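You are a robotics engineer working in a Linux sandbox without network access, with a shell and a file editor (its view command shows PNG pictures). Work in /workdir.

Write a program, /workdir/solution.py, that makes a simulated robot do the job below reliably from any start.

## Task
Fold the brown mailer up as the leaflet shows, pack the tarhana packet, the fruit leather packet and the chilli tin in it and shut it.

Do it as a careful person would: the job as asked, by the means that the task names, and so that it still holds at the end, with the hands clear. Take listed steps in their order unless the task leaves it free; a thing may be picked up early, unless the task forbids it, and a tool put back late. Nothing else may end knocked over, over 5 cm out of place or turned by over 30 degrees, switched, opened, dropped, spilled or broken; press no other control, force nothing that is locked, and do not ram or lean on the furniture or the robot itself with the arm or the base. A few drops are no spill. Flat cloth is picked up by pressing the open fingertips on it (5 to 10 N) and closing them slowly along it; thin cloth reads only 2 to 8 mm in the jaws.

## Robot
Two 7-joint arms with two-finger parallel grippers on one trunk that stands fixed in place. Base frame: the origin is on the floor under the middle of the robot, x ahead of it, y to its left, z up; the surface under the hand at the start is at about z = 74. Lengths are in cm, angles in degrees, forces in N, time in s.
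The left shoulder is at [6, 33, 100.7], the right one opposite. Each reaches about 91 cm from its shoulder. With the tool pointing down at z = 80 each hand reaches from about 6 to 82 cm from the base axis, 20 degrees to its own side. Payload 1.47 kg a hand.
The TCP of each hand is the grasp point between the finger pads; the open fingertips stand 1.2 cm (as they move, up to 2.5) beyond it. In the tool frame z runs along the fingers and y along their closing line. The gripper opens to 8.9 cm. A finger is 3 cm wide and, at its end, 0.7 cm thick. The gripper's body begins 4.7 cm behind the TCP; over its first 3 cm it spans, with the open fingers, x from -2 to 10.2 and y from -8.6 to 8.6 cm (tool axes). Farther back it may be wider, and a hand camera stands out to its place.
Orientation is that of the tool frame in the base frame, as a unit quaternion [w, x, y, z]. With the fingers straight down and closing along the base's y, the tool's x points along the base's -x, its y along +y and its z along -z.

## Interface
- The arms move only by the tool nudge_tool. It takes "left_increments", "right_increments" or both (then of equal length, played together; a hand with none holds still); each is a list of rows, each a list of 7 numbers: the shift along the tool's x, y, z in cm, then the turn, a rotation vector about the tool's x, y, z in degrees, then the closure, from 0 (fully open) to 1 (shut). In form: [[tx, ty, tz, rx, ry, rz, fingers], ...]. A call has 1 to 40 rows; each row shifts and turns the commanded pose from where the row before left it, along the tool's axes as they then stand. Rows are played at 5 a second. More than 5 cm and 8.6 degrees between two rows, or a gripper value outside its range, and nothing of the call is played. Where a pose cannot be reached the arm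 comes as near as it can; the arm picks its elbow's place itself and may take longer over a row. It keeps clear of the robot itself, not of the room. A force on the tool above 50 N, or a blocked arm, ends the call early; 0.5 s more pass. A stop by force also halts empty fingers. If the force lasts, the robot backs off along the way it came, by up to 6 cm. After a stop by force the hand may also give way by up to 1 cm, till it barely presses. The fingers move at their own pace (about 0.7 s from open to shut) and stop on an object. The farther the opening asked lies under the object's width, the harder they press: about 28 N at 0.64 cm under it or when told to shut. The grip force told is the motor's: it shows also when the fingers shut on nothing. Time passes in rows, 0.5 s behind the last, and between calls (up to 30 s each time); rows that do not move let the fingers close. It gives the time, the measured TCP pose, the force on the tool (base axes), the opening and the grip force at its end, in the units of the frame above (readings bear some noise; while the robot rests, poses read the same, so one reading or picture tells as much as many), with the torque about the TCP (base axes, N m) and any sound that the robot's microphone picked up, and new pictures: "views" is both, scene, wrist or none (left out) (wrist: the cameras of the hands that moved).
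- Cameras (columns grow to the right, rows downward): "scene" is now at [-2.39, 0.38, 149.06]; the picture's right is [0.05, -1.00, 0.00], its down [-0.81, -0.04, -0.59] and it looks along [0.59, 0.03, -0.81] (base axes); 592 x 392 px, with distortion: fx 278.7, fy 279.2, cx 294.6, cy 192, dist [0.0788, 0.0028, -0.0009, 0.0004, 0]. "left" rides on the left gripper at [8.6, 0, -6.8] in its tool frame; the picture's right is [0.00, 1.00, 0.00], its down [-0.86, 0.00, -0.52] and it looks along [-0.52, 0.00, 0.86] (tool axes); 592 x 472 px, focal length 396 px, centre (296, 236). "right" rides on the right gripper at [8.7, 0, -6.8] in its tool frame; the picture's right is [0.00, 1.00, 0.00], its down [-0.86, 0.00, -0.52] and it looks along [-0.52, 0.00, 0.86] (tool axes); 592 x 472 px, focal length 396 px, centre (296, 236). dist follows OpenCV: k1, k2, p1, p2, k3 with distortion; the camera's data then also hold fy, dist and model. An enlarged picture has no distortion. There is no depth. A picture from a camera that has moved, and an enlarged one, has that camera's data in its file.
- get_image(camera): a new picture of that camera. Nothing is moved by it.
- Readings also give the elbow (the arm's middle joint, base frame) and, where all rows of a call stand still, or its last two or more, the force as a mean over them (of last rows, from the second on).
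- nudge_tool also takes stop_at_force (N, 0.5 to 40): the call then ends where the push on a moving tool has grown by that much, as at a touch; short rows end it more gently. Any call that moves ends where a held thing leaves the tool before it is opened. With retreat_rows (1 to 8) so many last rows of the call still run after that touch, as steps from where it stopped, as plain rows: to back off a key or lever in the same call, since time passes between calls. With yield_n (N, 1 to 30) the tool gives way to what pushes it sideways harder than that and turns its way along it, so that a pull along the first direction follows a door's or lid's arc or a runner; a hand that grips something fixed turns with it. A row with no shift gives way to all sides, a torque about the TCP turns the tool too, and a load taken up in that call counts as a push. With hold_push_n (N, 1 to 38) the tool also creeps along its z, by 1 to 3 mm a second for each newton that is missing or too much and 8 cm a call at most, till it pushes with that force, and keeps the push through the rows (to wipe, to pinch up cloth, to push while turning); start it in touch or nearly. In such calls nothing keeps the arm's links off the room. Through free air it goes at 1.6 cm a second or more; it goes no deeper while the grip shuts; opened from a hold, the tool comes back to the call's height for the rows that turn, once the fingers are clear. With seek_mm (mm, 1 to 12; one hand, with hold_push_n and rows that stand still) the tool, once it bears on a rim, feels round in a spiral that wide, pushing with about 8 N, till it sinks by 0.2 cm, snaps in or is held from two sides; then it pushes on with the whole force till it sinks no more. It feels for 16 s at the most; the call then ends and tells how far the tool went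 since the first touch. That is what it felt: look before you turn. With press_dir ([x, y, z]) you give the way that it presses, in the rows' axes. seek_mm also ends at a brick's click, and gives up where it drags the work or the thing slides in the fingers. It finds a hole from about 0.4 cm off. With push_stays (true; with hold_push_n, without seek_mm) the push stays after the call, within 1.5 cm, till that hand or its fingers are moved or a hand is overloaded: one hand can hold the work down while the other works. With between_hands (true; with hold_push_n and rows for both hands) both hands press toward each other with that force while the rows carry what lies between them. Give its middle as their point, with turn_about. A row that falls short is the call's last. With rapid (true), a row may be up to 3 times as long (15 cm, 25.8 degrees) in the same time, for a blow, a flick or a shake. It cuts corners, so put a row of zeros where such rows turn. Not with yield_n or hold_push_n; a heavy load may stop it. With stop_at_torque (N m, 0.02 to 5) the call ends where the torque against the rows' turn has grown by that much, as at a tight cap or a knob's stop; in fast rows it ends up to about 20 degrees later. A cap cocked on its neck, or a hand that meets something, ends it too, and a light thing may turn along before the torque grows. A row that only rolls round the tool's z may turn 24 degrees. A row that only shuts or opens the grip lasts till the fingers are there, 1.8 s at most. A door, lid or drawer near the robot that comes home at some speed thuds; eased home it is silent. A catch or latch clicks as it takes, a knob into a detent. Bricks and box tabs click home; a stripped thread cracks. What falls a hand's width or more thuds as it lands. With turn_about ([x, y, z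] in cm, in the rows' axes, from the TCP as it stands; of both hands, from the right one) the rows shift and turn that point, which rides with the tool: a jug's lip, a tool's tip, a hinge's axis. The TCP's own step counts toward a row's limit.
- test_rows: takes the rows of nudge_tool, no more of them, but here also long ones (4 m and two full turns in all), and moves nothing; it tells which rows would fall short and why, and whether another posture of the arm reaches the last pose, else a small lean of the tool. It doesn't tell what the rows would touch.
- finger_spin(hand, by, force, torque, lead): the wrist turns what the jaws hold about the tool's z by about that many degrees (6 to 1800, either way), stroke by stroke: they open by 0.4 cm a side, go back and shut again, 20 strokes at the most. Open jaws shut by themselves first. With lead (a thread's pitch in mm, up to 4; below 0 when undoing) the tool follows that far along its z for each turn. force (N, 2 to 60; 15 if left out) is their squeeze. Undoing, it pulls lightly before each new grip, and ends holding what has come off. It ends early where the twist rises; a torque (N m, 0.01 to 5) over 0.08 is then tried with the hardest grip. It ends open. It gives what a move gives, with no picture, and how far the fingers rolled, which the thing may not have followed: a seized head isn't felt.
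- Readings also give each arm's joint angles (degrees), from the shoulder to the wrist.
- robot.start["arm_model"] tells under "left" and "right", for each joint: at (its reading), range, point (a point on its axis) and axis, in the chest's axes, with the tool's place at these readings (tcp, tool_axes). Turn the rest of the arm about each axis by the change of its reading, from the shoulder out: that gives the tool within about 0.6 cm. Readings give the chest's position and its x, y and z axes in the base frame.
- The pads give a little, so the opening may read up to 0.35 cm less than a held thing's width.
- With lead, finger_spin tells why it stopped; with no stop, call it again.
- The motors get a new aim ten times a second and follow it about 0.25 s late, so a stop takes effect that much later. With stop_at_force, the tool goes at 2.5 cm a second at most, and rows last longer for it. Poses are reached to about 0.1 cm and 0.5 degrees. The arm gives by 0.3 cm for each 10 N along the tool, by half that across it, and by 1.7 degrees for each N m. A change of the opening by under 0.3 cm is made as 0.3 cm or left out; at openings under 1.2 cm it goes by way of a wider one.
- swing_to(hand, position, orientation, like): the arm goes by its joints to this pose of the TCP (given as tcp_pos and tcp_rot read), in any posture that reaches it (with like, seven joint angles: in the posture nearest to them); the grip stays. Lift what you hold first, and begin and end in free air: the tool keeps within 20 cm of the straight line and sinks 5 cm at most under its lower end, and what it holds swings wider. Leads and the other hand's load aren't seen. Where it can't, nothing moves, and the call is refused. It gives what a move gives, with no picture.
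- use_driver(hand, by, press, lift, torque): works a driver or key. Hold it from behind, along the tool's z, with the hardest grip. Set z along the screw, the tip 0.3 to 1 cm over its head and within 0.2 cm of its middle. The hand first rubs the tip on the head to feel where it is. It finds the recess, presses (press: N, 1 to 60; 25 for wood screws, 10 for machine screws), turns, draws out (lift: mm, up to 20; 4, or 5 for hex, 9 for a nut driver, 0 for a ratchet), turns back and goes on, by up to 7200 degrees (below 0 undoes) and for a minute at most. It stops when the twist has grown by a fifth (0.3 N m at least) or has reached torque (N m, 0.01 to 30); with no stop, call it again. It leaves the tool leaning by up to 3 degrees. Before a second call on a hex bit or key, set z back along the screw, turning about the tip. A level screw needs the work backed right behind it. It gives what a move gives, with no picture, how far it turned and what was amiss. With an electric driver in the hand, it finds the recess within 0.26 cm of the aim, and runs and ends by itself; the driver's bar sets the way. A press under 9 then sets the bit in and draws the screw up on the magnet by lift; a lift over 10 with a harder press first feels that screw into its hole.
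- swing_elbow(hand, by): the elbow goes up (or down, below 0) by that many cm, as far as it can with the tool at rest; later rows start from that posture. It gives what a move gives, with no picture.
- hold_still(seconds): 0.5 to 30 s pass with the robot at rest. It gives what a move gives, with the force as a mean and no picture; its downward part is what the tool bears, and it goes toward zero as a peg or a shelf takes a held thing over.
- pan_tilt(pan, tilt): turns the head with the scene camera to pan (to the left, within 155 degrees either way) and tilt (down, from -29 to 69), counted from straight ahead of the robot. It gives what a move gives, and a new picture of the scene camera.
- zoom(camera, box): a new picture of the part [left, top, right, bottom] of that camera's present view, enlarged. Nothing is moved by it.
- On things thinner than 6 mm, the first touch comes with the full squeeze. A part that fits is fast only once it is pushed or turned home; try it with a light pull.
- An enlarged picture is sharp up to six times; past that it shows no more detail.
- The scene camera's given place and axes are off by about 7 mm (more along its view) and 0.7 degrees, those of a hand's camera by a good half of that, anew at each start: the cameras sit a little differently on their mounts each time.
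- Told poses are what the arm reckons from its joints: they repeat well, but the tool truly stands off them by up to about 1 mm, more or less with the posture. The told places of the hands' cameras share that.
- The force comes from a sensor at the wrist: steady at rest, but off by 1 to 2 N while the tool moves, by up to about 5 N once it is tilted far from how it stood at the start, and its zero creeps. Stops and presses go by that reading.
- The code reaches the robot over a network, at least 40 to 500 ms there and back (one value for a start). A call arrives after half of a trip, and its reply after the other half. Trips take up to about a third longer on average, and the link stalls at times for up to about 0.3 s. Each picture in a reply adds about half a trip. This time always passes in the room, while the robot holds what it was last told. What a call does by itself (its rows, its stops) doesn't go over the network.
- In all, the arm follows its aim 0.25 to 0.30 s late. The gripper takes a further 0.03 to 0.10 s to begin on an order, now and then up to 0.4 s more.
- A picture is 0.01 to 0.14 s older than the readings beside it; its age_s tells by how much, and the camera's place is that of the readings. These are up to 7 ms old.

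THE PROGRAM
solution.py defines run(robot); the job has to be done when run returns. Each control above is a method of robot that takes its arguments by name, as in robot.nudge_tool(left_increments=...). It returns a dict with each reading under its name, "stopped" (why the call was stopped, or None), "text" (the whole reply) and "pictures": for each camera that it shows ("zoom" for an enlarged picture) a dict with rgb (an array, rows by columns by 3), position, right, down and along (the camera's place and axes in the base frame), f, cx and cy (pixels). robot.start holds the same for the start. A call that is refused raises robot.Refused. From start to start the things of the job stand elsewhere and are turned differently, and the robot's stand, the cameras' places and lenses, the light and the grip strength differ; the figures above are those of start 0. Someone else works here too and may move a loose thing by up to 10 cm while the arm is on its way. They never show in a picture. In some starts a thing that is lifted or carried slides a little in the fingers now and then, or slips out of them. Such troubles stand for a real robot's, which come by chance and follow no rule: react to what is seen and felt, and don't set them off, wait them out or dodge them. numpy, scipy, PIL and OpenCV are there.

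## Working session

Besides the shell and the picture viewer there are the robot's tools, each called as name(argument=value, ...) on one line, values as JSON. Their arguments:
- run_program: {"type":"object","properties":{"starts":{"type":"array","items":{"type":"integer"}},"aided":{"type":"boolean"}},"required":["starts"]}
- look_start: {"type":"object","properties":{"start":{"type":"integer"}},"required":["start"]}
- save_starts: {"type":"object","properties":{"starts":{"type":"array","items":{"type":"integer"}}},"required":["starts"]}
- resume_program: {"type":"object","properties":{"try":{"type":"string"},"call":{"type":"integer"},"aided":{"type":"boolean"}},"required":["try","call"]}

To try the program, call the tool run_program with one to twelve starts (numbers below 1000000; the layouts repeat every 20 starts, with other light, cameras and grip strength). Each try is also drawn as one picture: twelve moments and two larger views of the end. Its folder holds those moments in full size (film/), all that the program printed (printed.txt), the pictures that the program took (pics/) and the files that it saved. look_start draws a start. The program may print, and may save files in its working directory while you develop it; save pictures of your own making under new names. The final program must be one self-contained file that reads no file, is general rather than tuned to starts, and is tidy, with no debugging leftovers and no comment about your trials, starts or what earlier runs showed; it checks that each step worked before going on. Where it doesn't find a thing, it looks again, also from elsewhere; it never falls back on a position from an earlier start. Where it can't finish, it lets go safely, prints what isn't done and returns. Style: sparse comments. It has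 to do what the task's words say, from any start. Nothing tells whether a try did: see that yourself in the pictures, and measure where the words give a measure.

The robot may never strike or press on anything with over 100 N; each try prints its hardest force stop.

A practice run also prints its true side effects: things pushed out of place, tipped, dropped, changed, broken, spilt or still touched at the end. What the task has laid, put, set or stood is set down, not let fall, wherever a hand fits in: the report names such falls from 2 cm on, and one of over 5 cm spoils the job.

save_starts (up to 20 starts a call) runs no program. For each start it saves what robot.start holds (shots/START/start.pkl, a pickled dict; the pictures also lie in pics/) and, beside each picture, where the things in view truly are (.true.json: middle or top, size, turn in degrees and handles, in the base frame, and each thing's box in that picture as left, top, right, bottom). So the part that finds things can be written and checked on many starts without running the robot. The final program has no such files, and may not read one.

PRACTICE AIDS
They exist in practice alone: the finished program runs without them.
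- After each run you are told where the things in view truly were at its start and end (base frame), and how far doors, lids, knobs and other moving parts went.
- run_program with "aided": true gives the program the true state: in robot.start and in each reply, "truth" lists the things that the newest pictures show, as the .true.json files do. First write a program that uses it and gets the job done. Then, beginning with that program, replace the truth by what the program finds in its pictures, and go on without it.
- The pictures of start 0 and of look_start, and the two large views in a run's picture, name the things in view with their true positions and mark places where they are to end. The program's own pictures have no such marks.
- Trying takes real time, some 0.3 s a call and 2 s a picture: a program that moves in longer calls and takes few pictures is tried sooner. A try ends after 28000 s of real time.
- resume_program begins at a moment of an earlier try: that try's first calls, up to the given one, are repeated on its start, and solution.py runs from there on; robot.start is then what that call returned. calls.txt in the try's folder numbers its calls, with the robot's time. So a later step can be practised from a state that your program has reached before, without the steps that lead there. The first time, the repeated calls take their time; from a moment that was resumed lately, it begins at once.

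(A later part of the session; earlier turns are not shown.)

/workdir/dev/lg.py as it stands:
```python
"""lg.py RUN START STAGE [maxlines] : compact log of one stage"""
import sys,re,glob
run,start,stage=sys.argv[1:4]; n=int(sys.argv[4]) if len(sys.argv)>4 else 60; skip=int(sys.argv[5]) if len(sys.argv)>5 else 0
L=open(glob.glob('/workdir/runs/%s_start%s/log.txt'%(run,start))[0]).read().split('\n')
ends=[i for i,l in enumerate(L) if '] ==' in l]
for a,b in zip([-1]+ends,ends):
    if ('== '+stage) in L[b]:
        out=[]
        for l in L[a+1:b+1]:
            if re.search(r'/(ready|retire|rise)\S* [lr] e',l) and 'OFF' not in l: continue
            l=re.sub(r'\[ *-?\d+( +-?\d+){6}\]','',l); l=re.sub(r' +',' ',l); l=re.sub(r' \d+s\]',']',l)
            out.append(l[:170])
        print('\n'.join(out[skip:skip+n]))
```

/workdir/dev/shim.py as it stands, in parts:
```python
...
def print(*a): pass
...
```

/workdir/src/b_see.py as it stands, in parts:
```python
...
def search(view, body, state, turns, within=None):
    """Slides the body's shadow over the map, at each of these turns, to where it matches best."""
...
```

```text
truly, parts that move: brown mailer left inner wall turns from 90 (shut) to 0 (open) degrees: 0 at the start, 0 to 109 on the way, 92.3 at the end; brown mailer left wall top turns from 90 (shut) to 0 (open) degrees: 0 at the start, 0 to 98.5 on the way, 86.9 at the end; brown mailer left outer wall turns from 90 (shut) to 0 (open) degrees: 0 at the start, -0.1 to 90.4 on the way, 89.5 at the end; brown mailer left front ear turns from 90 (shut) to 0 (open) degrees: -0 at the start, -7.3 to 152.3 on the way, 89.5 at the end; brown mailer front wall turns from 90 (shut) to 0 (open) degrees: 0 at the start, 0 to 138.2 on the way, 89.2 at the end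; brown mailer left back ear turns from 90 (shut) to 0 (open) degrees: 0 at the start, -66.5 to 139.5 on the way, 89.5 at the end; brown mailer right front ear turns from 90 (shut) to 0 (open) degrees: -0 at the start, -7.3 to 149 on the way, 89.5 at the end; brown mailer right outer wall turns from 90 (shut) to 0 (open) degrees: 0 at the start, 0 to 90.5 on the way, 89.5 at the end
[486 1046s] END close_lid

start 103: the program ran to its end; ended at 827 s after 414 calls; force stops 0; side effects: none; picture: runs/054_start103/film.png
truly, at the start (base frame, cm): brown mailer middle [43.7, 10.6, 74.1], turned -91.0 degrees; tarhana packet middle [72.2, 21.3, 75.4], turned -19.0 degrees; brown mailer inside top [44.1, 10.5, 74.3], turned -91.0 degrees; fruit leather packet middle [65.0, 40.7, 75.0], turned 21.0 degrees; chilli tin middle [40.7, -18.9, 75.5], turned 109.0 degrees; brown mailer left front ear middle [35.0, 22.4, 74.1], turned to -0.0 degrees (shut 90.0, open 0.0); brown mailer left wall top middle [43.8, 25.7, 74.1], turned to 0.0 degrees (shut 90.0, open 0.0); brown mailer left inner wall middle [43.9, 28.8, 74.1], turned to 0.0 degrees (shut 90.0, open 0.0); brown mailer left outer wall middle [43.8, 22.7, 74.1], turned to 0.0 degrees (shut 90.0, open 0.0); brown mailer right wall top middle [43.5, -4.6, 74.1], turned to 0.0 degrees (shut 90.0, open 0.0); brown mailer right front ear middle [34.8, -1.1, 74.1], turned to -0.0 degrees (shut 90.0, open 0.0); brown mailer right outer wall middle [43.6, -1.5, 74.1], turned to 0.0 degrees (shut 90.0, open 0.0); brown mailer right inner wall middle [43.5, -7.7, 74.1], turned to 0.0 degrees (shut 90.0, open 0.0); brown mailer right back ear middle [52.3, -1.2, 74.1], turned to 0.0 degrees (shut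 90.0, open 0.0); brown mailer left back ear middle [52.6, 22.2, 74.1], turned to 0.0 degrees (shut 90.0, open 0.0); brown mailer front wall middle [34.8, 10.6, 74.1], turned to 0.0 degrees (shut 90.0, open 0.0)
truly, at the end (base frame, cm): brown mailer middle [43.9, 0.0, 74.1], turned -90.0 degrees; tarhana packet middle [44.8, 42.4, 75.4], turned 5.0 degrees; brown mailer inside top [44.3, 0.0, 74.3], turned -90.0 degrees; fruit leather packet middle [44.3, 5.5, 75.3], turned 179.0 degrees; chilli tin middle [45.1, -40.9, 75.5], turned 88.0 degrees; brown mailer left lid wing middle [50.1, 10.3, 85.8], turned to 0.1 degrees (shut 90.0, open 0.0); brown mailer right lid wing middle [50.2, -10.2, 85.8], turned to 0.5 degrees (shut 90.0, open 0.0); brown mailer left wall top middle [43.9, 9.1, 79.7], turned to 89.3 degrees (shut 90.0, open 0.0); brown mailer right wall top middle [43.9, -9.0, 79.7], turned to 88.2 degrees (shut 90.0, open 0.0); brown mailer tuck flap middle [50.2, 0.1, 94.0], turned to 0.0 degrees (shut 90.0, open 0.0); brown mailer left outer wall middle [43.9, 9.4, 76.9], turned to 89.5 degrees (shut 90.0, open 0.0); brown mailer left front ear middle [40.4, 9.0, 76.8], turned to 89.5 degrees (shut 90.0, open 0.0); brown mailer right outer wall middle [43.9, -9.3, 76.9], turned to 89.5 degrees (shut 90.0, open 0.0); brown mailer right front ear middle [40.5, -9.0, 76.8], turned to 89.5 degrees (shut 90.0, open 0.0); brown mailer left inner wall middle [43.9, 8.7, 77.0], turned to 90.0 degrees (shut 90.0, open 0.0); brown mailer right inner wall middle [43.9, -8.6, 77.0], turned to 91.1 degrees (shut 90.0, open 0.0)
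truly, parts that move: brown mailer left front ear turns from 90 (shut) to 0 (open) degrees: -0 at the start, -7 to 151.2 on the way, 89.5 at the end; brown mailer left wall top turns from 90 (shut) to 0 (open) degrees: 0 at the start, 0 to 99.2 on the way, 89.3 at the end; brown mailer left inner wall turns from 90 (shut) to 0 (open) degrees: 0 at the start, 0 to 109.2 on the way, 90 at the end; brown mailer left outer wall turns from 90 (shut) to 0 (open) degrees: 0 at the start, -0.1 to 90.4 on the way, 89.5 at the end; brown mailer right wall top turns from 90 (shut) to 0 (open) degrees: 0 at the start, 0 to 99 on the way, 88.2 at the end; brown mailer right front ear turns from 90 (shut) to 0 (open) degrees: -0 at the start, -7 to 153.8 on the way, 89.5 at the end; brown mailer right outer wall turns from 90 (shut) to 0 (open) degrees: 0 at the start, 0 to 90.4 on the way, 89.5 at the end; brown mailer right inner wall turns from 90 (shut) to 0 (open) degrees: 0 at the start, 0 to 109.4 on the way, 91.1 at the end
[343 743s] FAILED pack chilli tin Stuck('cannot get hold of the chilli tin') carry_in:1320/pick:834
[376 778s] FAILED pack chilli tin Stuck('cannot get hold of the chilli tin') carry_in:1320/pick:834
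[409 815s] FAILED pack chilli tin Stuck('cannot get hold of the chilli tin') carry_in:1320/pick:834
[414 827s] END pack chilli tin

start 105: the program ran to its end; ended at 957 s after 505 calls; force stops 0; side effects: none; picture: runs/054_start105/film.png
truly, at the start (base frame, cm): brown mailer middle [55.4, 12.1, 74.1], turned 161.0 degrees; tarhana packet middle [66.3, 29.1, 75.4], turned -170.0 degrees; brown mailer inside top [55.3, 11.7, 74.3], turned 161.0 degrees; fruit leather packet middle [52.9, 33.0, 75.0], turned 127.0 degrees; chilli tin middle [55.4, -36.2, 75.5], turned -146.0 degrees; brown mailer tuck flap middle [46.8, -12.5, 74.1], turned to -0.0 degrees (shut 90.0, open 0.0); brown mailer lid middle [49.5, -4.6, 74.1], turned to -0.0 degrees (shut 90.0, open 0.0); brown mailer right lid wing middle [39.8, -1.4, 74.1], turned to 0.0 degrees (shut 90.0, open 0.0); brown mailer left lid wing middle [59.1, -8.1, 74.1], turned to 0.0 degrees (shut 90.0, open 0.0); brown mailer back wall middle [52.4, 3.6, 74.1], turned to -0.0 degrees (shut 90.0, open 0.0); brown mailer right back ear middle [41.4, 7.7, 74.1], turned to 0.0 degrees (shut 90.0, open 0.0); brown mailer right inner wall middle [38.2, 18.1, 74.1], turned to 0.0 degrees (shut 90.0, open 0.0); brown mailer right wall top middle [41.1, 17.1, 74.1], turned to 0.0 degrees (shut 90.0, open 0.0); brown mailer right front ear middle [47.3, 24.2, 74.1], turned to -0.0 degrees (shut 90.0, open 0.0); brown mailer right outer wall middle [44.0, 16.1, 74.1], turned to -0.0 degrees (shut 90.0, open 0.0); brown mailer left back ear middle [63.5, -0.1, 74.1], turned to 0.0 degrees (shut 90.0, open 0.0)
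truly, at the end (base frame, cm): brown mailer middle [46.0, 0.6, 74.1], turned -90.0 degrees; brown mailer right wall top middle [46.1, -8.4, 79.7], turned to 81.8 degrees (shut 90.0, open 0.0); brown mailer right outer wall middle [46.1, -8.8, 76.9], turned to 89.5 degrees (shut 90.0, open 0.0); brown mailer right lid wing middle [46.1, -7.5, 77.4], turned to 93.2 degrees (shut 90.0, open 0.0); brown mailer right inner wall middle [46.1, -8.0, 77.0], turned to 97.3 degrees (shut 90.0, open 0.0); brown mailer right front ear middle [42.6, -8.4, 76.8], turned to 89.5 degrees (shut 90.0, open 0.0); brown mailer left wall top middle [46.0, 9.6, 79.7], turned to 87.9 degrees (shut 90.0, open 0.0); brown mailer left outer wall middle [46.0, 10.0, 76.9], turned to 89.5 degrees (shut 90.0, open 0.0); brown mailer left front ear middle [42.5, 9.6, 76.8], turned to 89.5 degrees (shut 90.0, open 0.0); brown mailer left lid wing middle [45.9, 8.8, 77.4], turned to 90.6 degrees (shut 90.0, open 0.0); brown mailer left inner wall middle [46.0, 9.2, 77.0], turned to 91.3 degrees (shut 90.0, open 0.0); brown mailer lid middle [46.1, 0.6, 79.4], turned to 91.0 degrees (shut 90.0, open 0.0); brown mailer back wall middle [52.1, 0.6, 76.9], turned to 91.2 degrees (shut 90.0, open 0.0); brown mailer tuck flap middle [40.2, 0.6, 76.8], turned to 88.5 degrees (shut 90.0, open 0.0); brown mailer front wall middle [39.9, 0.6, 76.9], turned to 89.2 degrees (shut 90.0, open 0.0)
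truly, parts that move: brown mailer tuck flap turns from 90 (shut) to 0 (open) degrees: -0 at the start, -0.7 to 108.6 on the way, 88.5 at the end; brown mailer lid turns from 90 (shut) to 0 (open) degrees: -0 at the start, -38 to 91 on the way, 91 at the end; brown mailer right lid wing turns from 90 (shut) to 0 (open) degrees: 0 at the start, 0 to 159.8 on the way, 93.2 at the end; brown mailer left lid wing turns from 90 (shut) to 0 (open) degrees: 0 at the start, 0 to 155.6 on the way, 90.6 at the end; brown mailer back wall turns from 90 (shut) to 0 (open) degrees: -0 at the start, -0 to 156.7 on the way, 91.2 at the end; brown mailer right back ear turns from 90 (shut) to 0 (open) degrees: 0 at the start, -60 to 148.5 on the way, 89.5 at the end; brown mailer right inner wall turns from 90 (shut) to 0 (open) degrees: 0 at the start, 0 to 109.9 on the way, 97.3 at the end; brown mailer right wall top turns from 90 (shut) to 0 (open) degrees: 0 at the start, 0 to 81.9 on the way, 81.8 at the end
[505 957s] END close_lid

start 106: the program ran to its end; ended at 1205 s after 595 calls; force stops 0; side effects: none; picture: runs/054_start106/film.png
truly, at the start (base frame, cm): brown mailer middle [49.6, 2.2, 74.1], turned -106.0 degrees; tarhana packet middle [49.9, 43.1, 75.4], turned 4.0 degrees; brown mailer inside top [50.0, 2.0, 74.3], turned -106.0 degrees; fruit leather packet middle [59.8, 35.4, 75.0], turned -165.0 degrees; chilli tin middle [54.5, -29.2, 75.5], turned -11.0 degrees; brown mailer left inner wall middle [54.5, 19.7, 74.1], turned to 0.0 degrees (shut 90.0, open 0.0); brown mailer left front ear middle [44.3, 15.8, 74.1], turned to -0.0 degrees (shut 90.0, open 0.0); brown mailer left wall top middle [53.6, 16.8, 74.1],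 turned to 0.0 degrees (shut 90.0, open 0.0); brown mailer left outer wall middle [52.8, 13.8, 74.1], turned to 0.0 degrees (shut 90.0, open 0.0); brown mailer right outer wall middle [46.3, -9.5, 74.1], turned to 0.0 degrees (shut 90.0, open 0.0); brown mailer right wall top middle [45.5, -12.5, 74.1], turned to 0.0 degrees (shut 90.0, open 0.0); brown mailer right inner wall middle [44.7, -15.4, 74.1], turned to 0.0 degrees (shut 90.0, open 0.0); brown mailer right front ear middle [38.0, -6.8, 74.1], turned to -0.0 degrees (shut 90.0, open 0.0); brown mailer right back ear middle [54.9, -11.5, 74.1], turned to 0.0 degrees (shut 90.0, open 0.0); brown mailer left back ear middle [61.2, 11.1, 74.1], turned to 0.0 degrees (shut 90.0, open 0.0); brown mailer front wall middle [41.0, 4.5, 74.1], turned to 0.0 degrees (shut 90.0, open 0.0)
truly, at the end (base frame, cm): brown mailer middle [39.5, -0.6, 74.1], turned -111.0 degrees; chilli tin middle [34.9, -4.1, 75.8], turned 147.0 degrees; brown mailer left wall top middle [42.7, 7.9, 79.7], turned to 88.7 degrees (shut 90.0, open 0.0); brown mailer right wall top middle [36.4, -9.0, 79.7], turned to 86.8 degrees (shut 90.0, open 0.0); brown mailer left lid wing middle [42.0, 7.1, 79.0], turned to 93.9 degrees (shut 90.0, open 0.0); brown mailer right lid wing middle [36.3, -8.0, 79.0], turned to 92.0 degrees (shut 90.0, open 0.0); brown mailer left outer wall middle [42.8, 8.2, 76.9], turned to 89.5 degrees (shut 90.0, open 0.0); brown mailer right outer wall middle [36.2, -9.3, 76.9], turned to 89.5 degrees (shut 90.0, open 0.0); brown mailer left inner wall middle [42.6, 7.5, 77.0], turned to 90.6 degrees (shut 90.0, open 0.0); brown mailer right inner wall middle [36.5, -8.6, 77.0], turned to 92.4 degrees (shut 90.0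, open 0.0); brown mailer tuck flap middle [34.2, 1.5, 79.8], turned to 100.1 degrees (shut 90.0, open 0.0); brown mailer lid middle [39.7, -0.6, 80.9], turned to 76.5 degrees (shut 90.0, open 0.0); brown mailer back wall middle [45.2, -2.7, 76.9], turned to 91.2 degrees (shut 90.0, open 0.0); brown mailer front wall middle [33.8, 1.6, 76.9], turned to 90.3 degrees (shut 90.0, open 0.0)
truly, parts that move: brown mailer left inner wall turns from 90 (shut) to 0 (open) degrees: 0 at the start, 0 to 106.6 on the way, 90.6 at the end; brown mailer left front ear turns from 90 (shut) to 0 (open) degrees: -0 at the start, -9.7 to 148.4 on the way, 89.5 at the end; brown mailer left wall top turns from 90 (shut) to 0 (open) degrees: 0 at the start, 0 to 98.9 on the way, 88.7 at the end; brown mailer left outer wall turns from 90 (shut) to 0 (open) degrees: 0 at the start, -0.2 to 90.4 on the way, 89.5 at the end; brown mailer right outer wall turns from 90 (shut) to 0 (open) degrees: 0 at the start, 0 to 90.4 on the way, 89.5 at the end; brown mailer right wall top turns from 90 (shut) to 0 (open) degrees: 0 at the start, 0 to 99 on the way, 86.8 at the end; brown mailer right inner wall turns from 90 (shut) to 0 (open) degrees: 0 at the start, 0 to 109.1 on the way, 92.4 at the end; brown mailer right front ear turns from 90 (shut) to 0 (open) degrees: -0 at the start, -9.7 to 149.5 on the way, 89.5 at the end
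[315 710s] FAILED pack fruit leather packet Stuck('found nothing to hold down') push:1354/hold_wall:1301/hold:645
[506 1065s] FAILED close_lid Stuck('the lid has come open again') 
[534 1107s] FAILED close_lid Stuck('the flap has caught on the front wall') 
[592 1200s] FAILED close_lid Stuck('the lid has come open again') 
[595 1205s] END close_lid

start 108: the program ran to its end; ended at 1302 s after 625 calls; force stops 0; side effects: none; picture: runs/054_start108/film.png
truly, at the start (base frame, cm): brown mailer middle [55.0, 6.4, 74.1], turned 138.0 degrees; tarhana packet middle [50.7, 37.3, 75.4], turned 120.0 degrees; brown mailer inside top [54.7, 6.1, 74.3], turned 138.0 degrees; fruit leather packet middle [67.9, 26.2, 75.0], turned -11.0 degrees; chilli tin middle [52.3, -30.0, 75.5], turned -174.0 degrees; brown mailer left lid wing middle [50.7, -13.7, 74.1], turned to 0.0 degrees (shut 90.0, open 0.0); brown mailer right inner wall middle [41.5, 18.6, 74.1], turned to 0.0 degrees (shut 90.0, open 0.0); brown mailer lid middle [43.2, -6.7, 74.1], turned to -0.0 degrees (shut 90.0, open 0.0); brown mailer right wall top middle [43.7, 16.6, 74.1], turned to 0.0 degrees (shut 90.0, open 0.0); brown mailer left back ear middle [57.9, -7.9, 74.1], turned to 0.0 degrees (shut 90.0, open 0.0); brown mailer right outer wall middle [46.0, 14.5, 74.1], turned to 0.0 degrees (shut 90.0, open 0.0); brown mailer tuck flap middle [37.6, -13.0, 74.1], turned to -0.0 degrees (shut 90.0, open 0.0); brown mailer back wall middle [49.1, -0.2, 74.1], turned to -0.0 degrees (shut 90.0, open 0.0); brown mailer right front ear middle [52.2, 20.8, 74.1], turned to -0.0 degrees (shut 90.0, open 0.0); brown mailer right back ear middle [40.4, 7.7, 74.1], turned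 to 0.0 degrees (shut 90.0, open 0.0); brown mailer right lid wing middle [35.5, 0.0, 74.1], turned to 0.0 degrees (shut 90.0, open 0.0)
truly, at the end (base frame, cm): brown mailer middle [39.3, 1.4, 74.1], turned -134.0 degrees; tarhana packet middle [40.5, 1.1, 75.7], turned -43.0 degrees; chilli tin middle [34.2, -0.6, 75.8], turned -34.0 degrees; brown mailer left wall top middle [45.6, 8.0, 79.7], turned to 88.8 degrees (shut 90.0, open 0.0); brown mailer right wall top middle [33.1, -5.1, 79.7], turned to 87.5 degrees (shut 90.0, open 0.0); brown mailer left lid wing middle [44.6, 7.6, 79.0], turned to 91.6 degrees (shut 90.0, open 0.0); brown mailer right lid wing middle [33.4, -4.1, 79.0], turned to 91.9 degrees (shut 90.0, open 0.0); brown mailer tuck flap middle [35.1, 5.4, 79.8], turned to 99.4 degrees (shut 90.0, open 0.0); brown mailer left outer wall middle [45.8, 8.2, 76.9], turned to 89.5 degrees (shut 90.0, open 0.0); brown mailer left inner wall middle [45.3, 7.7, 77.0], turned to 90.4 degrees (shut 90.0, open 0.0); brown mailer right outer wall middle [32.8, -5.3, 76.9], turned to 89.5 degrees (shut 90.0, open 0.0); brown mailer right inner wall middle [33.3, -4.8, 77.0], turned to 91.7 degrees (shut 90.0, open 0.0); brown mailer lid middle [39.4, 1.3, 80.9], turned to 76.5 degrees (shut 90.0, open 0.0); brown mailer back wall middle [43.7, -2.8, 76.9], turned to 91.3 degrees (shut 90.0, open 0.0); brown mailer front wall middle [34.8, 5.7, 76.9], turned to 89.1 degrees (shut 90.0, open 0.0); brown mailer right front ear middle [30.6, -2.7, 76.8], turned to 89.5 degrees (shut 90.0, open 0.0)
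truly, parts that move: brown mailer left lid wing turns from 90 (shut) to 0 (open) degrees: 0 at the start, 0 to 156.4 on the way, 91.6 at the end; brown mailer right inner wall turns from 90 (shut) to 0 (open) degrees: 0 at the start, 0 to 109.2 on the way, 91.7 at the end; brown mailer lid turns from 90 (shut) to 0 (open) degrees: -0 at the start, -38.1 to 77 on the way, 76.5 at the end; brown mailer right wall top turns from 90 (shut) to 0 (open) degrees: 0 at the start, 0 to 98.8 on the way, 87.5 at the end; brown mailer left back ear turns from 90 (shut) to 0 (open) degrees: 0 at the start, -64.9 to 138.3 on the way, 89.5 at the end; brown mailer right outer wall turns from 90 (shut) to 0 (open) degrees: 0 at the start, 0 to 90.5 on the way, 89.5 at the end; brown mailer tuck flap turns from 90 (shut) to 0 (open) degrees: -0 at the start, -0.6 to 108.8 on the way, 99.4 at the end; brown mailer back wall turns from 90 (shut) to 0 (open) degrees: -0 at the start, -0 to 158.1 on the way, 91.3 at the end
[410 910s] FAILED pack tarhana packet Stuck('the tarhana packet does not lie flat') settle:1389
[542 1162s] FAILED close_lid Stuck('the lid has come open again') 
[582 1229s] FAILED close_lid Stuck('the lid has come open again') 
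[622 1297s] FAILED close_lid Stuck('the lid has come open again') 
[625 1302s] END close_lid

start 110: the program ran to its end; ended at 1125 s after 615 calls; force stops 0; side effects: none; picture: runs/054_start110/film.png
truly, at the start (base frame, cm): brown mailer middle [69.1, -6.6, 74.1], turned 120.0 degrees; tarhana packet middle [48.2, 31.5, 75.4], turned -71.0 degrees; brown mailer inside top [68.8, -6.8, 74.3], turned 120.0 degrees; fruit leather packet middle [70.7, 34.9, 75.0], turned 178.0 degrees; chilli tin middle [60.0, -33.3, 75.5], turned -8.0 degrees; brown mailer right lid wing middle [48.6, -6.5, 74.1], turned to 0.0 degrees (shut 90.0, open 0.0); brown mailer tuck flap middle [46.5, -19.5, 74.1], turned to -0.0 degrees (shut 90.0, open 0.0); brown mailer lid middle [53.8, -15.3, 74.1], turned to -0.0 degrees (shut 90.0, open 0.0); brown mailer right back ear middle [55.7, -0.7, 74.1], turned to 0.0 degrees (shut 90.0, open 0.0); brown mailer back wall middle [61.4, -11.0, 74.1], turned to -0.0 degrees (shut 90.0, open 0.0); brown mailer right inner wall middle [60.1, 9.3, 74.1], turned to 0.0 degrees (shut 90.0, open 0.0); brown mailer left lid wing middle [58.7, -24.3, 74.1], turned to 0.0 degrees (shut 90.0, open 0.0); brown mailer right wall top middle [61.6, 6.6, 74.1], turned to 0.0 degrees (shut 90.0, open 0.0); brown mailer right outer wall middle [63.1, 3.9, 74.1], turned to 0.0 degrees (shut 90.0, open 0.0)
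truly, at the end (base frame, cm): brown mailer middle [41.7, -1.3, 74.1], turned -99.0 degrees; tarhana packet middle [42.5, -0.7, 75.7], turned 175.0 degrees; fruit leather packet middle [43.0, 4.8, 75.3], turned -9.0 degrees; chilli tin middle [38.3, -6.0, 75.8], turned 164.0 degrees; brown mailer right lid wing middle [40.3, -9.3, 81.6], turned to 90.5 degrees (shut 90.0, open 0.0); brown mailer left lid wing middle [42.8, 6.9, 81.6], turned to 88.7 degrees (shut 90.0, open 0.0); brown mailer right wall top middle [40.4, -10.2, 79.7], turned to 88.4 degrees (shut 90.0, open 0.0); brown mailer left wall top middle [43.1, 7.7, 79.7], turned to 87.5 degrees (shut 90.0, open 0.0); brown mailer right outer wall middle [40.3, -10.5, 76.9], turned to 89.5 degrees (shut 90.0, open 0.0); brown mailer right inner wall middle [40.4, -9.8, 77.0], turned to 90.9 degrees (shut 90.0, open 0.0); brown mailer left outer wall middle [43.1, 8.0, 76.9], turned to 89.5 degrees (shut 90.0, open 0.0); brown mailer tuck flap middle [35.9, -0.4, 85.5], turned to 61.3 degrees (shut 90.0, open 0.0); brown mailer left inner wall middle [43.0, 7.3, 77.0], turned to 91.8 degrees (shut 90.0, open 0.0); brown mailer lid middle [42.9, -1.4, 83.1], turned to 53.5 degrees (shut 90.0, open 0.0); brown mailer front wall middle [35.7, -0.3, 76.9], turned to 90.6 degrees (shut 90.0, open 0.0); brown mailer back wall middle [47.7, -2.2, 76.9], turned to 91.0 degrees (shut 90.0, open 0.0)
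truly, parts that move: brown mailer right lid wing turns from 90 (shut) to 0 (open) degrees: 0 at the start, 0 to 155.6 on the way, 90.5 at the end; brown mailer tuck flap turns from 90 (shut) to 0 (open) degrees: -0 at the start, -0.7 to 107.8 on the way, 61.3 at the end; brown mailer lid turns from 90 (shut) to 0 (open) degrees: -0 at the start, -37.5 to 86.4 on the way, 53.5 at the end; brown mailer right back ear turns from 90 (shut) to 0 (open) degrees: 0 at the start, -63.8 to 145.6 on the way, 89.5 at the end; brown mailer back wall turns from 90 (shut) to 0 (open) degrees: -0 at the start, -0 to 157.8 on the way, 91 at the end; brown mailer right inner wall turns from 90 (shut) to 0 (open) degrees: 0 at the start, 0 to 109.5 on the way, 90.9 at the end; brown mailer left lid wing turns from 90 (shut) to 0 (open) degrees: 0 at the start, -0.1 to 153.6 on the way, 88.7 at the end; brown mailer right wall top turns from 90 (shut) to 0 (open) degrees: 0 at the start, 0 to 99.1 on the way, 88.4 at the end
[540 1027s] FAILED close_lid Stuck('the lid has come open again') 
[592 1092s] FAILED close_lid Stuck('the lid has come open again') 
[610 1114s] FAILED close_lid Stuck('found nothing to hold down') hold_wall:1301/hold:645
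[615 1125s] END close_lid

start 114: the program ran to its end; ended at 1003 s after 548 calls; force stops 0; side effects: none; picture: runs/054_start114/film.png
truly, at the start (base frame, cm): brown mailer middle [60.4, 1.2, 74.1], turned 161.0 degrees; tarhana packet middle [55.1, 24.9, 75.4], turned 122.0 degrees; brown mailer inside top [60.3, 0.8, 74.3], turned 161.0 degrees; fruit leather packet middle [68.7, 33.1, 75.0], turned -47.0 degrees; chilli tin middle [59.9, -37.8, 75.5], turned 49.0 degrees; brown mailer right front ear middle [52.1, 13.3, 74.1], turned to -0.0 degrees (shut 90.0, open 0.0); brown mailer right inner wall middle [43.2, 7.1, 74.1], turned to 0.0 degrees (shut 90.0, open 0.0); brown mailer right wall top middle [46.0, 6.1, 74.1], turned to 0.0 degrees (shut 90.0, open 0.0); brown mailer right outer wall middle [49.0, 5.1, 74.1], turned to 0.0 degrees (shut 90.0, open 0.0); brown mailer right lid wing middle [45.0, -12.4, 74.1], turned to 0.0 degrees (shut 90.0, open 0.0); brown mailer tuck flap middle [52.0, -23.4, 74.1], turned to -0.0 degrees (shut 90.0, open 0.0); brown mailer lid middle [54.7, -15.5, 74.1], turned to -0.0 degrees (shut 90.0, open 0.0); brown mailer right back ear middle [46.5, -3.3, 74.1], turned to 0.0 degrees (shut 90.0, open 0.0); brown mailer front wall middle [63.3, 9.6, 74.1], turned to 0.0 degrees (shut 90.0, open 0.0); brown mailer back wall middle [57.5, -7.2, 74.1], turned to -0.0 degrees (shut 90.0, open 0.0); brown mailer left lid wing middle [64.4, -19.0, 74.1], turned to 0.0 degrees (shut 90.0, open 0.0)
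truly, at the end (base frame, cm): brown mailer middle [44.3, -1.2, 74.1], turned -92.0 degrees; brown mailer right wall top middle [44.0, -10.2, 79.7], turned to 87.0 degrees (shut 90.0, open 0.0); brown mailer right outer wall middle [44.0, -10.5, 76.9], turned to 89.5 degrees (shut 90.0, open 0.0); brown mailer right lid wing middle [44.0, -9.3, 77.4], turned to 91.6 degrees (shut 90.0, open 0.0); brown mailer right inner wall middle [44.0, -9.8, 77.0], turned to 92.2 degrees (shut 90.0, open 0.0); brown mailer right front ear middle [40.5, -10.1, 76.8], turned to 89.5 degrees (shut 90.0, open 0.0); brown mailer left wall top middle [44.5, 7.9, 79.7], turned to 87.0 degrees (shut 90.0, open 0.0); brown mailer lid middle [44.3, -1.2, 79.4], turned to 91.0 degrees (shut 90.0, open 0.0); brown mailer left outer wall middle [44.5, 8.2, 76.9], turned to 89.5 degrees (shut 90.0, open 0.0); brown mailer left front ear middle [41.1, 8.0, 76.8], turned to 89.5 degrees (shut 90.0, open 0.0); brown mailer left lid wing middle [44.5, 7.0, 77.4], turned to 90.1 degrees (shut 90.0, open 0.0); brown mailer left inner wall middle [44.5, 7.5, 77.0], turned to 92.3 degrees (shut 90.0, open 0.0); brown mailer back wall middle [50.3, -1.4, 76.9], turned to 91.2 degrees (shut 90.0, open 0.0); brown mailer tuck flap middle [38.4, -1.0, 76.8], turned to 88.6 degrees (shut 90.0, open 0.0); brown mailer front wall middle [38.1, -1.0, 76.9], turned to 89.2 degrees (shut 90.0, open 0.0)
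truly, parts that move: brown mailer right front ear turns from 90 (shut) to 0 (open) degrees: -0 at the start, -7.2 to 151.9 on the way, 89.5 at the end; brown mailer right inner wall turns from 90 (shut) to 0 (open) degrees: 0 at the start, 0 to 109.3 on the way, 92.2 at the end; brown mailer right wall top turns from 90 (shut) to 0 (open) degrees: 0 at the start, 0 to 97.9 on the way, 87 at the end; brown mailer right outer wall turns from 90 (shut) to 0 (open) degrees: 0 at the start, 0 to 90.5 on the way, 89.5 at the end; brown mailer right lid wing turns from 90 (shut) to 0 (open) degrees: 0 at the start, 0 to 157.4 on the way, 91.6 at the end; brown mailer tuck flap turns from 90 (shut) to 0 (open) degrees: -0 at the start, -0.6 to 123.9 on the way, 88.6 at the end; brown mailer lid turns from 90 (shut) to 0 (open) degrees: -0 at the start, -18.5 to 91 on the way, 91 at the end; brown mailer right back ear turns from 90 (shut) to 0 (open) degrees: 0 at the start, -62 to 146.5 on the way, 89.5 at the end
[490 925s] FAILED close_lid Stuck('the flap has caught on the front wall') 
[548 1003s] END close_lid

start 117: the program ran to its end; ended at 1012 s after 494 calls; force stops 0; side effects: none; picture: runs/054_start117/film.png
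truly, at the start (base frame, cm): brown mailer middle [48.2, -0.2, 74.1], turned -83.0 degrees; tarhana packet middle [72.9, 29.4, 75.4], turned 54.0 degrees; brown mailer inside top [48.6, -0.2, 74.3], turned -83.0 degrees; fruit leather packet middle [57.0, 27.2, 75.0], turned -46.0 degrees; chilli tin middle [43.9, -41.4, 75.5], turned -164.0 degrees; brown mailer right front ear middle [41.0, -12.9, 74.1], turned to -0.0 degrees (shut 90.0, open 0.0); brown mailer left inner wall middle [45.9, 17.9, 74.1], turned to 0.0 degrees (shut 90.0, open 0.0); brown mailer left wall top middle [46.3, 14.9, 74.1], turned to 0.0 degrees (shut 90.0, open 0.0); brown mailer left outer wall middle [46.7, 11.8, 74.1], turned to 0.0 degrees (shut 90.0, open 0.0); brown mailer front wall middle [39.4, -1.3, 74.1], turned to 0.0 degrees (shut 90.0, open 0.0); brown mailer left front ear middle [38.0, 10.3, 74.1], turned to -0.0 degrees (shut 90.0, open 0.0); brown mailer right outer wall middle [49.7, -12.2, 74.1], turned to 0.0 degrees (shut 90.0, open 0.0); brown mailer right wall top middle [50.1, -15.3, 74.1], turned to 0.0 degrees (shut 90.0, open 0.0); brown mailer right inner wall middle [50.5, -18.3, 74.1], turned to 0.0 degrees (shut 90.0, open 0.0); brown mailer left back ear middle [55.5, 12.5, 74.1], turned to 0.0 degrees (shut 90.0, open 0.0); brown mailer right back ear middle [58.4, -10.7, 74.1], turned to 0.0 degrees (shut 90.0, open 0.0)
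truly, at the end (base frame, cm): brown mailer middle [43.5, -0.5, 74.1], turned -94.0 degrees; brown mailer right wall top middle [42.9, -9.5, 79.7], turned to 86.2 degrees (shut 90.0, open 0.0); brown mailer right outer wall middle [42.9, -9.8, 76.9], turned to 89.5 degrees (shut 90.0, open 0.0); brown mailer right lid wing middle [42.9, -8.6, 77.4], turned to 91.9 degrees (shut 90.0, open 0.0); brown mailer right inner wall middle [42.9, -9.1, 77.0], turned to 93.1 degrees (shut 90.0, open 0.0); brown mailer right front ear middle [39.4, -9.3, 76.8], turned to 89.5 degrees (shut 90.0, open 0.0); brown mailer left wall top middle [44.0, 8.5, 79.7], turned to 90.4 degrees (shut 90.0, open 0.0); brown mailer lid middle [43.5, -0.5, 79.4], turned to 91.0 degrees (shut 90.0, open 0.0); brown mailer left front ear middle [40.6, 8.7, 76.8], turned to 89.5 degrees (shut 90.0, open 0.0); brown mailer left outer wall middle [44.1, 8.8, 76.9], turned to 89.5 degrees (shut 90.0, open 0.0); brown mailer left lid wing middle [43.9, 7.6, 77.4], turned to 93.3 degrees (shut 90.0, open 0.0); brown mailer left inner wall middle [44.0, 8.1, 76.9], turned to 88.8 degrees (shut 90.0, open 0.0); brown mailer back wall middle [49.5, -0.9, 76.9], turned to 91.2 degrees (shut 90.0, open 0.0); brown mailer tuck flap middle [37.6, -0.1, 76.8], turned to 88.6 degrees (shut 90.0, open 0.0); brown mailer front wall middle [37.3, -0.1, 76.9], turned to 89.2 degrees (shut 90.0, open 0.0)
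truly, parts that move: brown mailer right front ear turns from 90 (shut) to 0 (open) degrees: -0 at the start, -10 to 151.5 on the way, 89.5 at the end; brown mailer left inner wall turns from 90 (shut) to 0 (open) degrees: 0 at the start, 0 to 107.9 on the way, 88.8 at the end; brown mailer left wall top turns from 90 (shut) to 0 (open) degrees: 0 at the start, 0 to 99.4 on the way, 90.4 at the end; brown mailer left outer wall turns from 90 (shut) to 0 (open) degrees: 0 at the start, -0.1 to 90.4 on the way, 89.5 at the end; brown mailer front wall turns from 90 (shut) to 0 (open) degrees: 0 at the start, 0 to 139.4 on the way, 89.2 at the end; brown mailer left front ear turns from 90 (shut) to 0 (open) degrees: -0 at the start, -10 to 149 on the way, 89.5 at the end; brown mailer right outer wall turns from 90 (shut) to 0 (open) degrees: 0 at the start, 0 to 90.5 on the way, 89.5 at the end; brown mailer right wall top turns from 90 (shut) to 0 (open) degrees: 0 at the start, 0 to 98.3 on the way, 86.2 at the end
[365 776s] FAILED pack tarhana packet Stuck('the tarhana packet does not lie flat') settle:1389
[494 1011s] END close_lid

start 118: the program ran to its end; ended at 1251 s after 622 calls; force stops 0; side effects: none; picture: runs/054_start118/film.png
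truly, at the start (base frame, cm): brown mailer middle [51.5, -13.1, 74.1], turned -105.0 degrees; tarhana packet middle [62.7, 30.6, 75.4], turned -21.0 degrees; brown mailer inside top [51.9, -13.2, 74.3], turned -105.0 degrees; fruit leather packet middle [68.8, 8.5, 75.0], turned 23.0 degrees; chilli tin middle [64.9, -38.6, 75.5], turned 152.0 degrees; brown mailer right front ear middle [40.0, -22.2, 74.1], turned to -0.0 degrees (shut 90.0, open 0.0); brown mailer right wall top middle [47.6, -27.8, 74.1], turned to 0.0 degrees (shut 90.0, open 0.0); brown mailer right outer wall middle [48.4, -24.8, 74.1], turned to 0.0 degrees (shut 90.0, open 0.0); brown mailer right inner wall middle [46.9, -30.7, 74.1], turned to 0.0 degrees (shut 90.0, open 0.0); brown mailer front wall middle [42.9, -10.8, 74.1], turned to 0.0 degrees (shut 90.0, open 0.0); brown mailer right back ear middle [57.0, -26.7, 74.1], turned to 0.0 degrees (shut 90.0, open 0.0); brown mailer left front ear middle [46.0, 0.5, 74.1], turned to -0.0 degrees (shut 90.0, open 0.0); brown mailer left inner wall middle [56.2, 4.5, 74.1], turned to 0.0 degrees (shut 90.0, open 0.0); brown mailer back wall middle [60.1, -15.4, 74.1], turned to -0.0 degrees (shut 90.0, open 0.0); brown mailer left wall top middle [55.4, 1.6, 74.1], turned to 0.0 degrees (shut 90.0, open 0.0); brown mailer left outer wall middle [54.6, -1.4, 74.1], turned to 0.0 degrees (shut 90.0, open 0.0)
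truly, at the end (base frame, cm): brown mailer middle [37.9, -0.8, 74.1], turned -122.0 degrees; tarhana packet middle [38.9, -0.3, 75.7], turned 150.0 degrees; chilli tin middle [33.2, -3.4, 75.8], turned -58.0 degrees; brown mailer left wall top middle [42.7, 6.9, 79.7], turned to 87.7 degrees (shut 90.0, open 0.0); brown mailer right wall top middle [33.1, -8.4, 79.7], turned to 85.2 degrees (shut 90.0, open 0.0); brown mailer left lid wing middle [41.9, 6.4, 79.0], turned to 90.9 degrees (shut 90.0, open 0.0); brown mailer right lid wing middle [33.2, -7.5, 79.0], turned to 91.1 degrees (shut 90.0, open 0.0); brown mailer left outer wall middle [42.9, 7.1, 76.9], turned to 89.5 degrees (shut 90.0, open 0.0); brown mailer left inner wall middle [42.5, 6.5, 77.0], turned to 91.6 degrees (shut 90.0, open 0.0); brown mailer right outer wall middle [33.0, -8.7, 76.9], turned to 89.5 degrees (shut 90.0, open 0.0); brown mailer right inner wall middle [33.3, -8.1, 77.0], turned to 94.0 degrees (shut 90.0, open 0.0); brown mailer tuck flap middle [33.0, 2.3, 79.8], turned to 99.4 degrees (shut 90.0, open 0.0); brown mailer lid middle [38.1, -0.9, 80.9], turned to 76.5 degrees (shut 90.0, open 0.0); brown mailer right front ear middle [30.2, -6.6, 76.8], turned to 89.5 degrees (shut 90.0, open 0.0); brown mailer back wall middle [43.1, -4.0, 76.9], turned to 91.2 degrees (shut 90.0, open 0.0); brown mailer front wall middle [32.7, 2.5, 76.9], turned to 89.1 degrees (shut 90.0, open 0.0)
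truly, parts that move: brown mailer right front ear turns from 90 (shut) to 0 (open) degrees: -0 at the start, -7.3 to 148.9 on the way, 89.5 at the end; brown mailer right wall top turns from 90 (shut) to 0 (open) degrees: 0 at the start, 0 to 98 on the way, 85.2 at the end; brown mailer right outer wall turns from 90 (shut) to 0 (open) degrees: 0 at the start, 0 to 90.5 on the way, 89.5 at the end; brown mailer right inner wall turns from 90 (shut) to 0 (open) degrees: 0 at the start, 0 to 109.2 on the way, 94 at the end; brown mailer front wall turns from 90 (shut) to 0 (open) degrees: 0 at the start, 0 to 138.1 on the way, 89.1 at the end; brown mailer right back ear turns from 90 (shut) to 0 (open) degrees: 0 at the start, -63.9 to 146.7 on the way, 89.5 at the end; brown mailer left front ear turns from 90 (shut) to 0 (open) degrees: -0 at the start, -7.3 to 148.7 on the way, 89.5 at the end; brown mailer left inner wall turns from 90 (shut) to 0 (open) degrees: 0 at the start, 0 to 105.5 on the way, 91.6 at the end
[397 866s] FAILED pack tarhana packet Stuck('the tarhana packet does not lie flat') settle:1389
[527 1107s] FAILED close_lid Stuck('the lid has come open again') 
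[579 1184s] FAILED close_lid Stuck('the lid has come open again') 
[619 1245s] FAILED close_lid Stuck('the lid has come open again') 
[622 1251s] END close_lid

start 119: the program ran to its end; ended at 1291 s after 676 calls; force stops 0; side effects: none; picture: runs/054_start119/film.png
truly, at the start (base frame, cm): brown mailer middle [53.3, 0.2, 74.1], turned 34.0 degrees; tarhana packet middle [59.9, 32.0, 75.4], turned -116.0 degrees; brown mailer inside top [53.1, 0.6, 74.3], turned 34.0 degrees; fruit leather packet middle [77.6, 25.7, 75.0], turned -45.0 degrees; chilli tin middle [56.9, -26.4, 75.5], turned -65.0 degrees; brown mailer tuck flap middle [38.6, 21.7, 74.1], turned to 0.0 degrees (shut 90.0, open 0.0); brown mailer right lid wing middle [51.7, 20.7, 74.1], turned to 0.0 degrees (shut 90.0, open 0.0); brown mailer lid middle [43.3, 14.8, 74.1], turned to -0.0 degrees (shut 90.0, open 0.0); brown mailer right back ear middle [58.0, 14.1, 74.1], turned to 0.0 degrees (shut 90.0, open 0.0); brown mailer back wall middle [48.3, 7.6, 74.1], turned to -0.0 degrees (shut 90.0, open 0.0); brown mailer left lid wing middle [34.8, 9.1, 74.1], turned to 0.0 degrees (shut 90.0, open 0.0); brown mailer left inner wall middle [38.3, -10.1, 74.1], turned to 0.0 degrees (shut 90.0, open 0.0); brown mailer left wall top middle [40.8, -8.4, 74.1], turned to 0.0 degrees (shut 90.0, open 0.0); brown mailer left outer wall middle [43.3, -6.6, 74.1], turned to 0.0 degrees (shut 90.0, open 0.0); brown mailer left back ear middle [38.7, 0.8, 74.1], turned to 0.0 degrees (shut 90.0, open 0.0); brown mailer left front ear middle [48.6, -13.6, 74.1], turned to -0.0 degrees (shut 90.0, open 0.0)
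truly, at the end (base frame, cm): brown mailer middle [46.5, 0.5, 74.1], turned -92.0 degrees; tarhana packet middle [47.3, 0.9, 75.7], turned 0.0 degrees; fruit leather packet middle [47.1, 6.0, 75.3], turned 177.0 degrees; chilli tin middle [43.7, -4.6, 75.8], turned -135.0 degrees; brown mailer left lid wing middle [46.7, 8.7, 81.5], turned to 90.6 degrees (shut 90.0, open 0.0); brown mailer right lid wing middle [46.0, -7.6, 81.5], turned to 91.4 degrees (shut 90.0, open 0.0); brown mailer right wall top middle [46.2, -8.5, 79.7], turned to 85.7 degrees (shut 90.0, open 0.0); brown mailer left wall top middle [46.9, 9.5, 79.7], turned to 88.4 degrees (shut 90.0, open 0.0); brown mailer right outer wall middle [46.1, -8.9, 76.9], turned to 89.5 degrees (shut 90.0, open 0.0); brown mailer left outer wall middle [46.9, 9.8, 76.9], turned to 89.5 degrees (shut 90.0, open 0.0); brown mailer left front ear middle [43.5, 9.6, 76.7], turned to 89.5 degrees (shut 90.0, open 0.0); brown mailer tuck flap middle [40.5, 0.7, 85.9], turned to 49.3 degrees (shut 90.0, open 0.0); brown mailer right front ear middle [42.8, -8.4, 76.7], turned to 89.5 degrees (shut 90.0, open 0.0); brown mailer right inner wall middle [46.2, -8.1, 77.0], turned to 93.5 degrees (shut 90.0, open 0.0); brown mailer left inner wall middle [46.9, 9.1, 77.0], turned to 90.9 degrees (shut 90.0, open 0.0); brown mailer lid middle [47.7, 0.4, 83.1], turned to 54.1 degrees (shut 90.0, open 0.0)
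truly, parts that move: brown mailer tuck flap turns from 90 (shut) to 0 (open) degrees: 0 at the start, -0.7 to 108.6 on the way, 49.3 at the end; brown mailer right lid wing turns from 90 (shut) to 0 (open) degrees: 0 at the start, 0 to 156.7 on the way, 91.4 at the end; brown mailer lid turns from 90 (shut) to 0 (open) degrees: -0 at the start, -38.3 to 86.8 on the way, 54.1 at the end; brown mailer right back ear turns from 90 (shut) to 0 (open) degrees: 0 at the start, -61.9 to 148.8 on the way, 89.5 at the end; brown mailer back wall turns from 90 (shut) to 0 (open) degrees: -0 at the start, -0 to 157.2 on the way, 91 at the end; brown mailer left lid wing turns from 90 (shut) to 0 (open) degrees: 0 at the start, 0 to 155.4 on the way, 90.6 at the end; brown mailer left inner wall turns from 90 (shut) to 0 (open) degrees: 0 at the start, 0 to 108.6 on the way, 90.9 at the end; brown mailer left wall top turns from 90 (shut) to 0 (open) degrees: 0 at the start, 0 to 99.1 on the way, 88.4 at the end
[48 89s] FAILED clear_table Stuck('the fruit leather packet slipped out of the fingers') park:900/check_load:842
[155 303s] FAILED raise_back Stuck('the card is not between the fingers') check_pinch:1045
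[386 821s] FAILED pack chilli tin Stuck('the chilli tin slipped out of the fingers') carry_in:1332/check_load:842
[569 1145s] FAILED close_lid Stuck('the lid has come open again') 
[621 1215s] FAILED close_lid Stuck('the lid has come open again') 
[673 1286s] FAILED close_lid Stuck('the lid has come open again') 
[676 1290s] END close_lid
```

```bash
cd /workdir
for s in 100 102 105 117 106 108 110 114 118 119; do echo -n "$s: "; python3 dev/lg.py 054 $s close_lid 200 | python3 -c "
import sys,re
o=[];F=''
for l in sys.stdin:
    if 'FAILED' in l or '==' in l: break
    if 'moved' in l: o.append(re.search(r'err \[[^]]*\]',l).group(0)+' '+' '.join(re.findall(r'(?:lid|flap|B)=\S+',l)))
    if 'close_lid r e' in l: F=re.search(r'F (\[[^]]*\])',l).group(1).replace('[ ','[')
    if 'peek close_lid r' in l: o.append('/'.join(re.findall(r'(?:lid|flap)=(\S+)',l))+(F if len(o) in (3,4) else ''))
print(' '.join(o))"; done; python3 dev/lg.py 054 103 'pack chilli' 12 | cut -c1-140; grep -h feel_top runs/054_*/log.txt | grep -v ' e \[' | awk '{print $1,$NF}' | cut -c1-12 | tr '\n' ' '
```

```text
100: err [-0.1 0. -0.7] B=91/91 flap=61/58 2/61 49/61 70/101[-3.6 -0.4 4. ] 76/100[0. 0.1 -0.1] 86/94 91/89 91/89
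102: err [-0.1 0.1 0.4] B=91/91 flap=62/58 2/62 49/62 69/101[-2.6 -1.3 4.3] 76/100[0.2 -0.4 -0.2] 86/93 91/89 91/89
105: err [-0. -0.1 -0.6] B=91/91 flap=62/58 2/62 49/62 69/103[-2.3 0.7 1.3] 75/100[-0.2 0.8 0.2] 86/93 91/88 91/88
117: err [-0.1 -0. -0.4] B=91/91 flap=62/58 2/62 49/62 68/102[-2.7 -0.3 4. ] 74/101[2.8 -1.5 3.4] 86/93 91/89 91/89
106: err [ 0. -0.1 0.6] B=91/91 flap=62/58 2/62 39/62 72/83[-0.5 0.1 1.4] 75/62[-0.8 0.1 1.2] 77/62 77/84 47/62
108: err [0. 0. 0.1] B=91/91 flap=62/58 2/62 49/62 69/104[-3.1 -0.5 2.7] 75/100[1.9 -1.4 1.4] 77/99 77/99 76/100
110: err [-0.1 0.2 0.2] B=91/91 flap=61/58 2/61 38/61 72/76[-1.4 -0.7 1.9] 75/61[-0.4 -0.2 1.8] 85/56 86/46 54/50
114: err [-0.1 0.1 -0.3] B=91/91 lid=6/7 6/57 37/57 48/95[-4.4 -3.3 20.5]
118: err [-0. -0. -0.3] B=91/91 flap=62/58 2/62 40/62 71/84[-1.7 0.8 2.4] 76/62[0.1 -0.4 1.7] 77/62 77/80 47/62
119: err [-0.1 -0.1 0.2] B=91/91 flap=62/58 2/62 49/62 66/101[-4.2 -1.3 8.4] 74/62[1.7 -0.6 1.7] 85/56 86/46 54/49
[317] locate pose [ 43.9 -0.1 -90.1] (B91 lid0) err [ 0. -0.1 -0.1]
[318] seek chilli tin [ 44.9 -40.7 0. ] ([45.1, -40.9, 75.5], 88.0)
[320] pack/carry_in/pick r e [-0. -0. 0.] F [ 0.2 -0.4 -0.1] o 8.88 0.0 
[322] seek chilli tin [ 44.9 -40.8 -0. ] ([45.1, -40.9, 75.5], 88.0)
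[323] pack/carry_in/pick r e [ 0. -0. 0.] F [ 0.5 -0.5 -0.2] o 8.88 0.1 
[325] seek chilli tin [ 44.9 -40.8 -0.1] ([45.1, -40.9, 75.5], 88.0)
[326] pack/carry_in/pick r e [-0. 0. 0.] F [ 0.3 -0.4 -0.2] o 8.88 0.0 
[328] seek chilli tin [ 44.9 -40.8 -0.1] ([45.1, -40.9, 75.5], 88.0)
[329] pack/carry_in/pick r e [-0. -0. 0.] F [ 0.3 -0.5 0. ] o 8.88 0.1 
[331] seek chilli tin [ 44.9 -40.8 -0.1] ([45.1, -40.9, 75.5], 88.0)
[332] pack/carry_in/pick r e [ 0. -0. 0.] F [ 0.4 -0.5 -0.1] o 8.88 0.1 
[334] seek chilli tin [ 44.9 -40.7 -0.1] ([45.1, -40.9, 75.5], 88.0)
[377 1.28248 [385 1.29248 [393 0.00248 [388 1.39248 [396 1.47248 [404 1.45248 [418 -0.0075 [378 -0.0375 [397 0.05248 [397 0.04248 [393 2.23248 [401 1.91248 [409 1.59248 [434 -0.0075 [416 1.39248 [424 1.45248 [432 0.00248 [405 -0.0175 [348 1.49248 [356 1.41248 [364 1.44248 [378 1.13248 [386 -0.0075 [380 1.59248 [388 1.51248 [396 1.46248 [410 1.02248 [418 -0.0075 [445 1.44248 [453 1.46248 [461 -0.0075 
```

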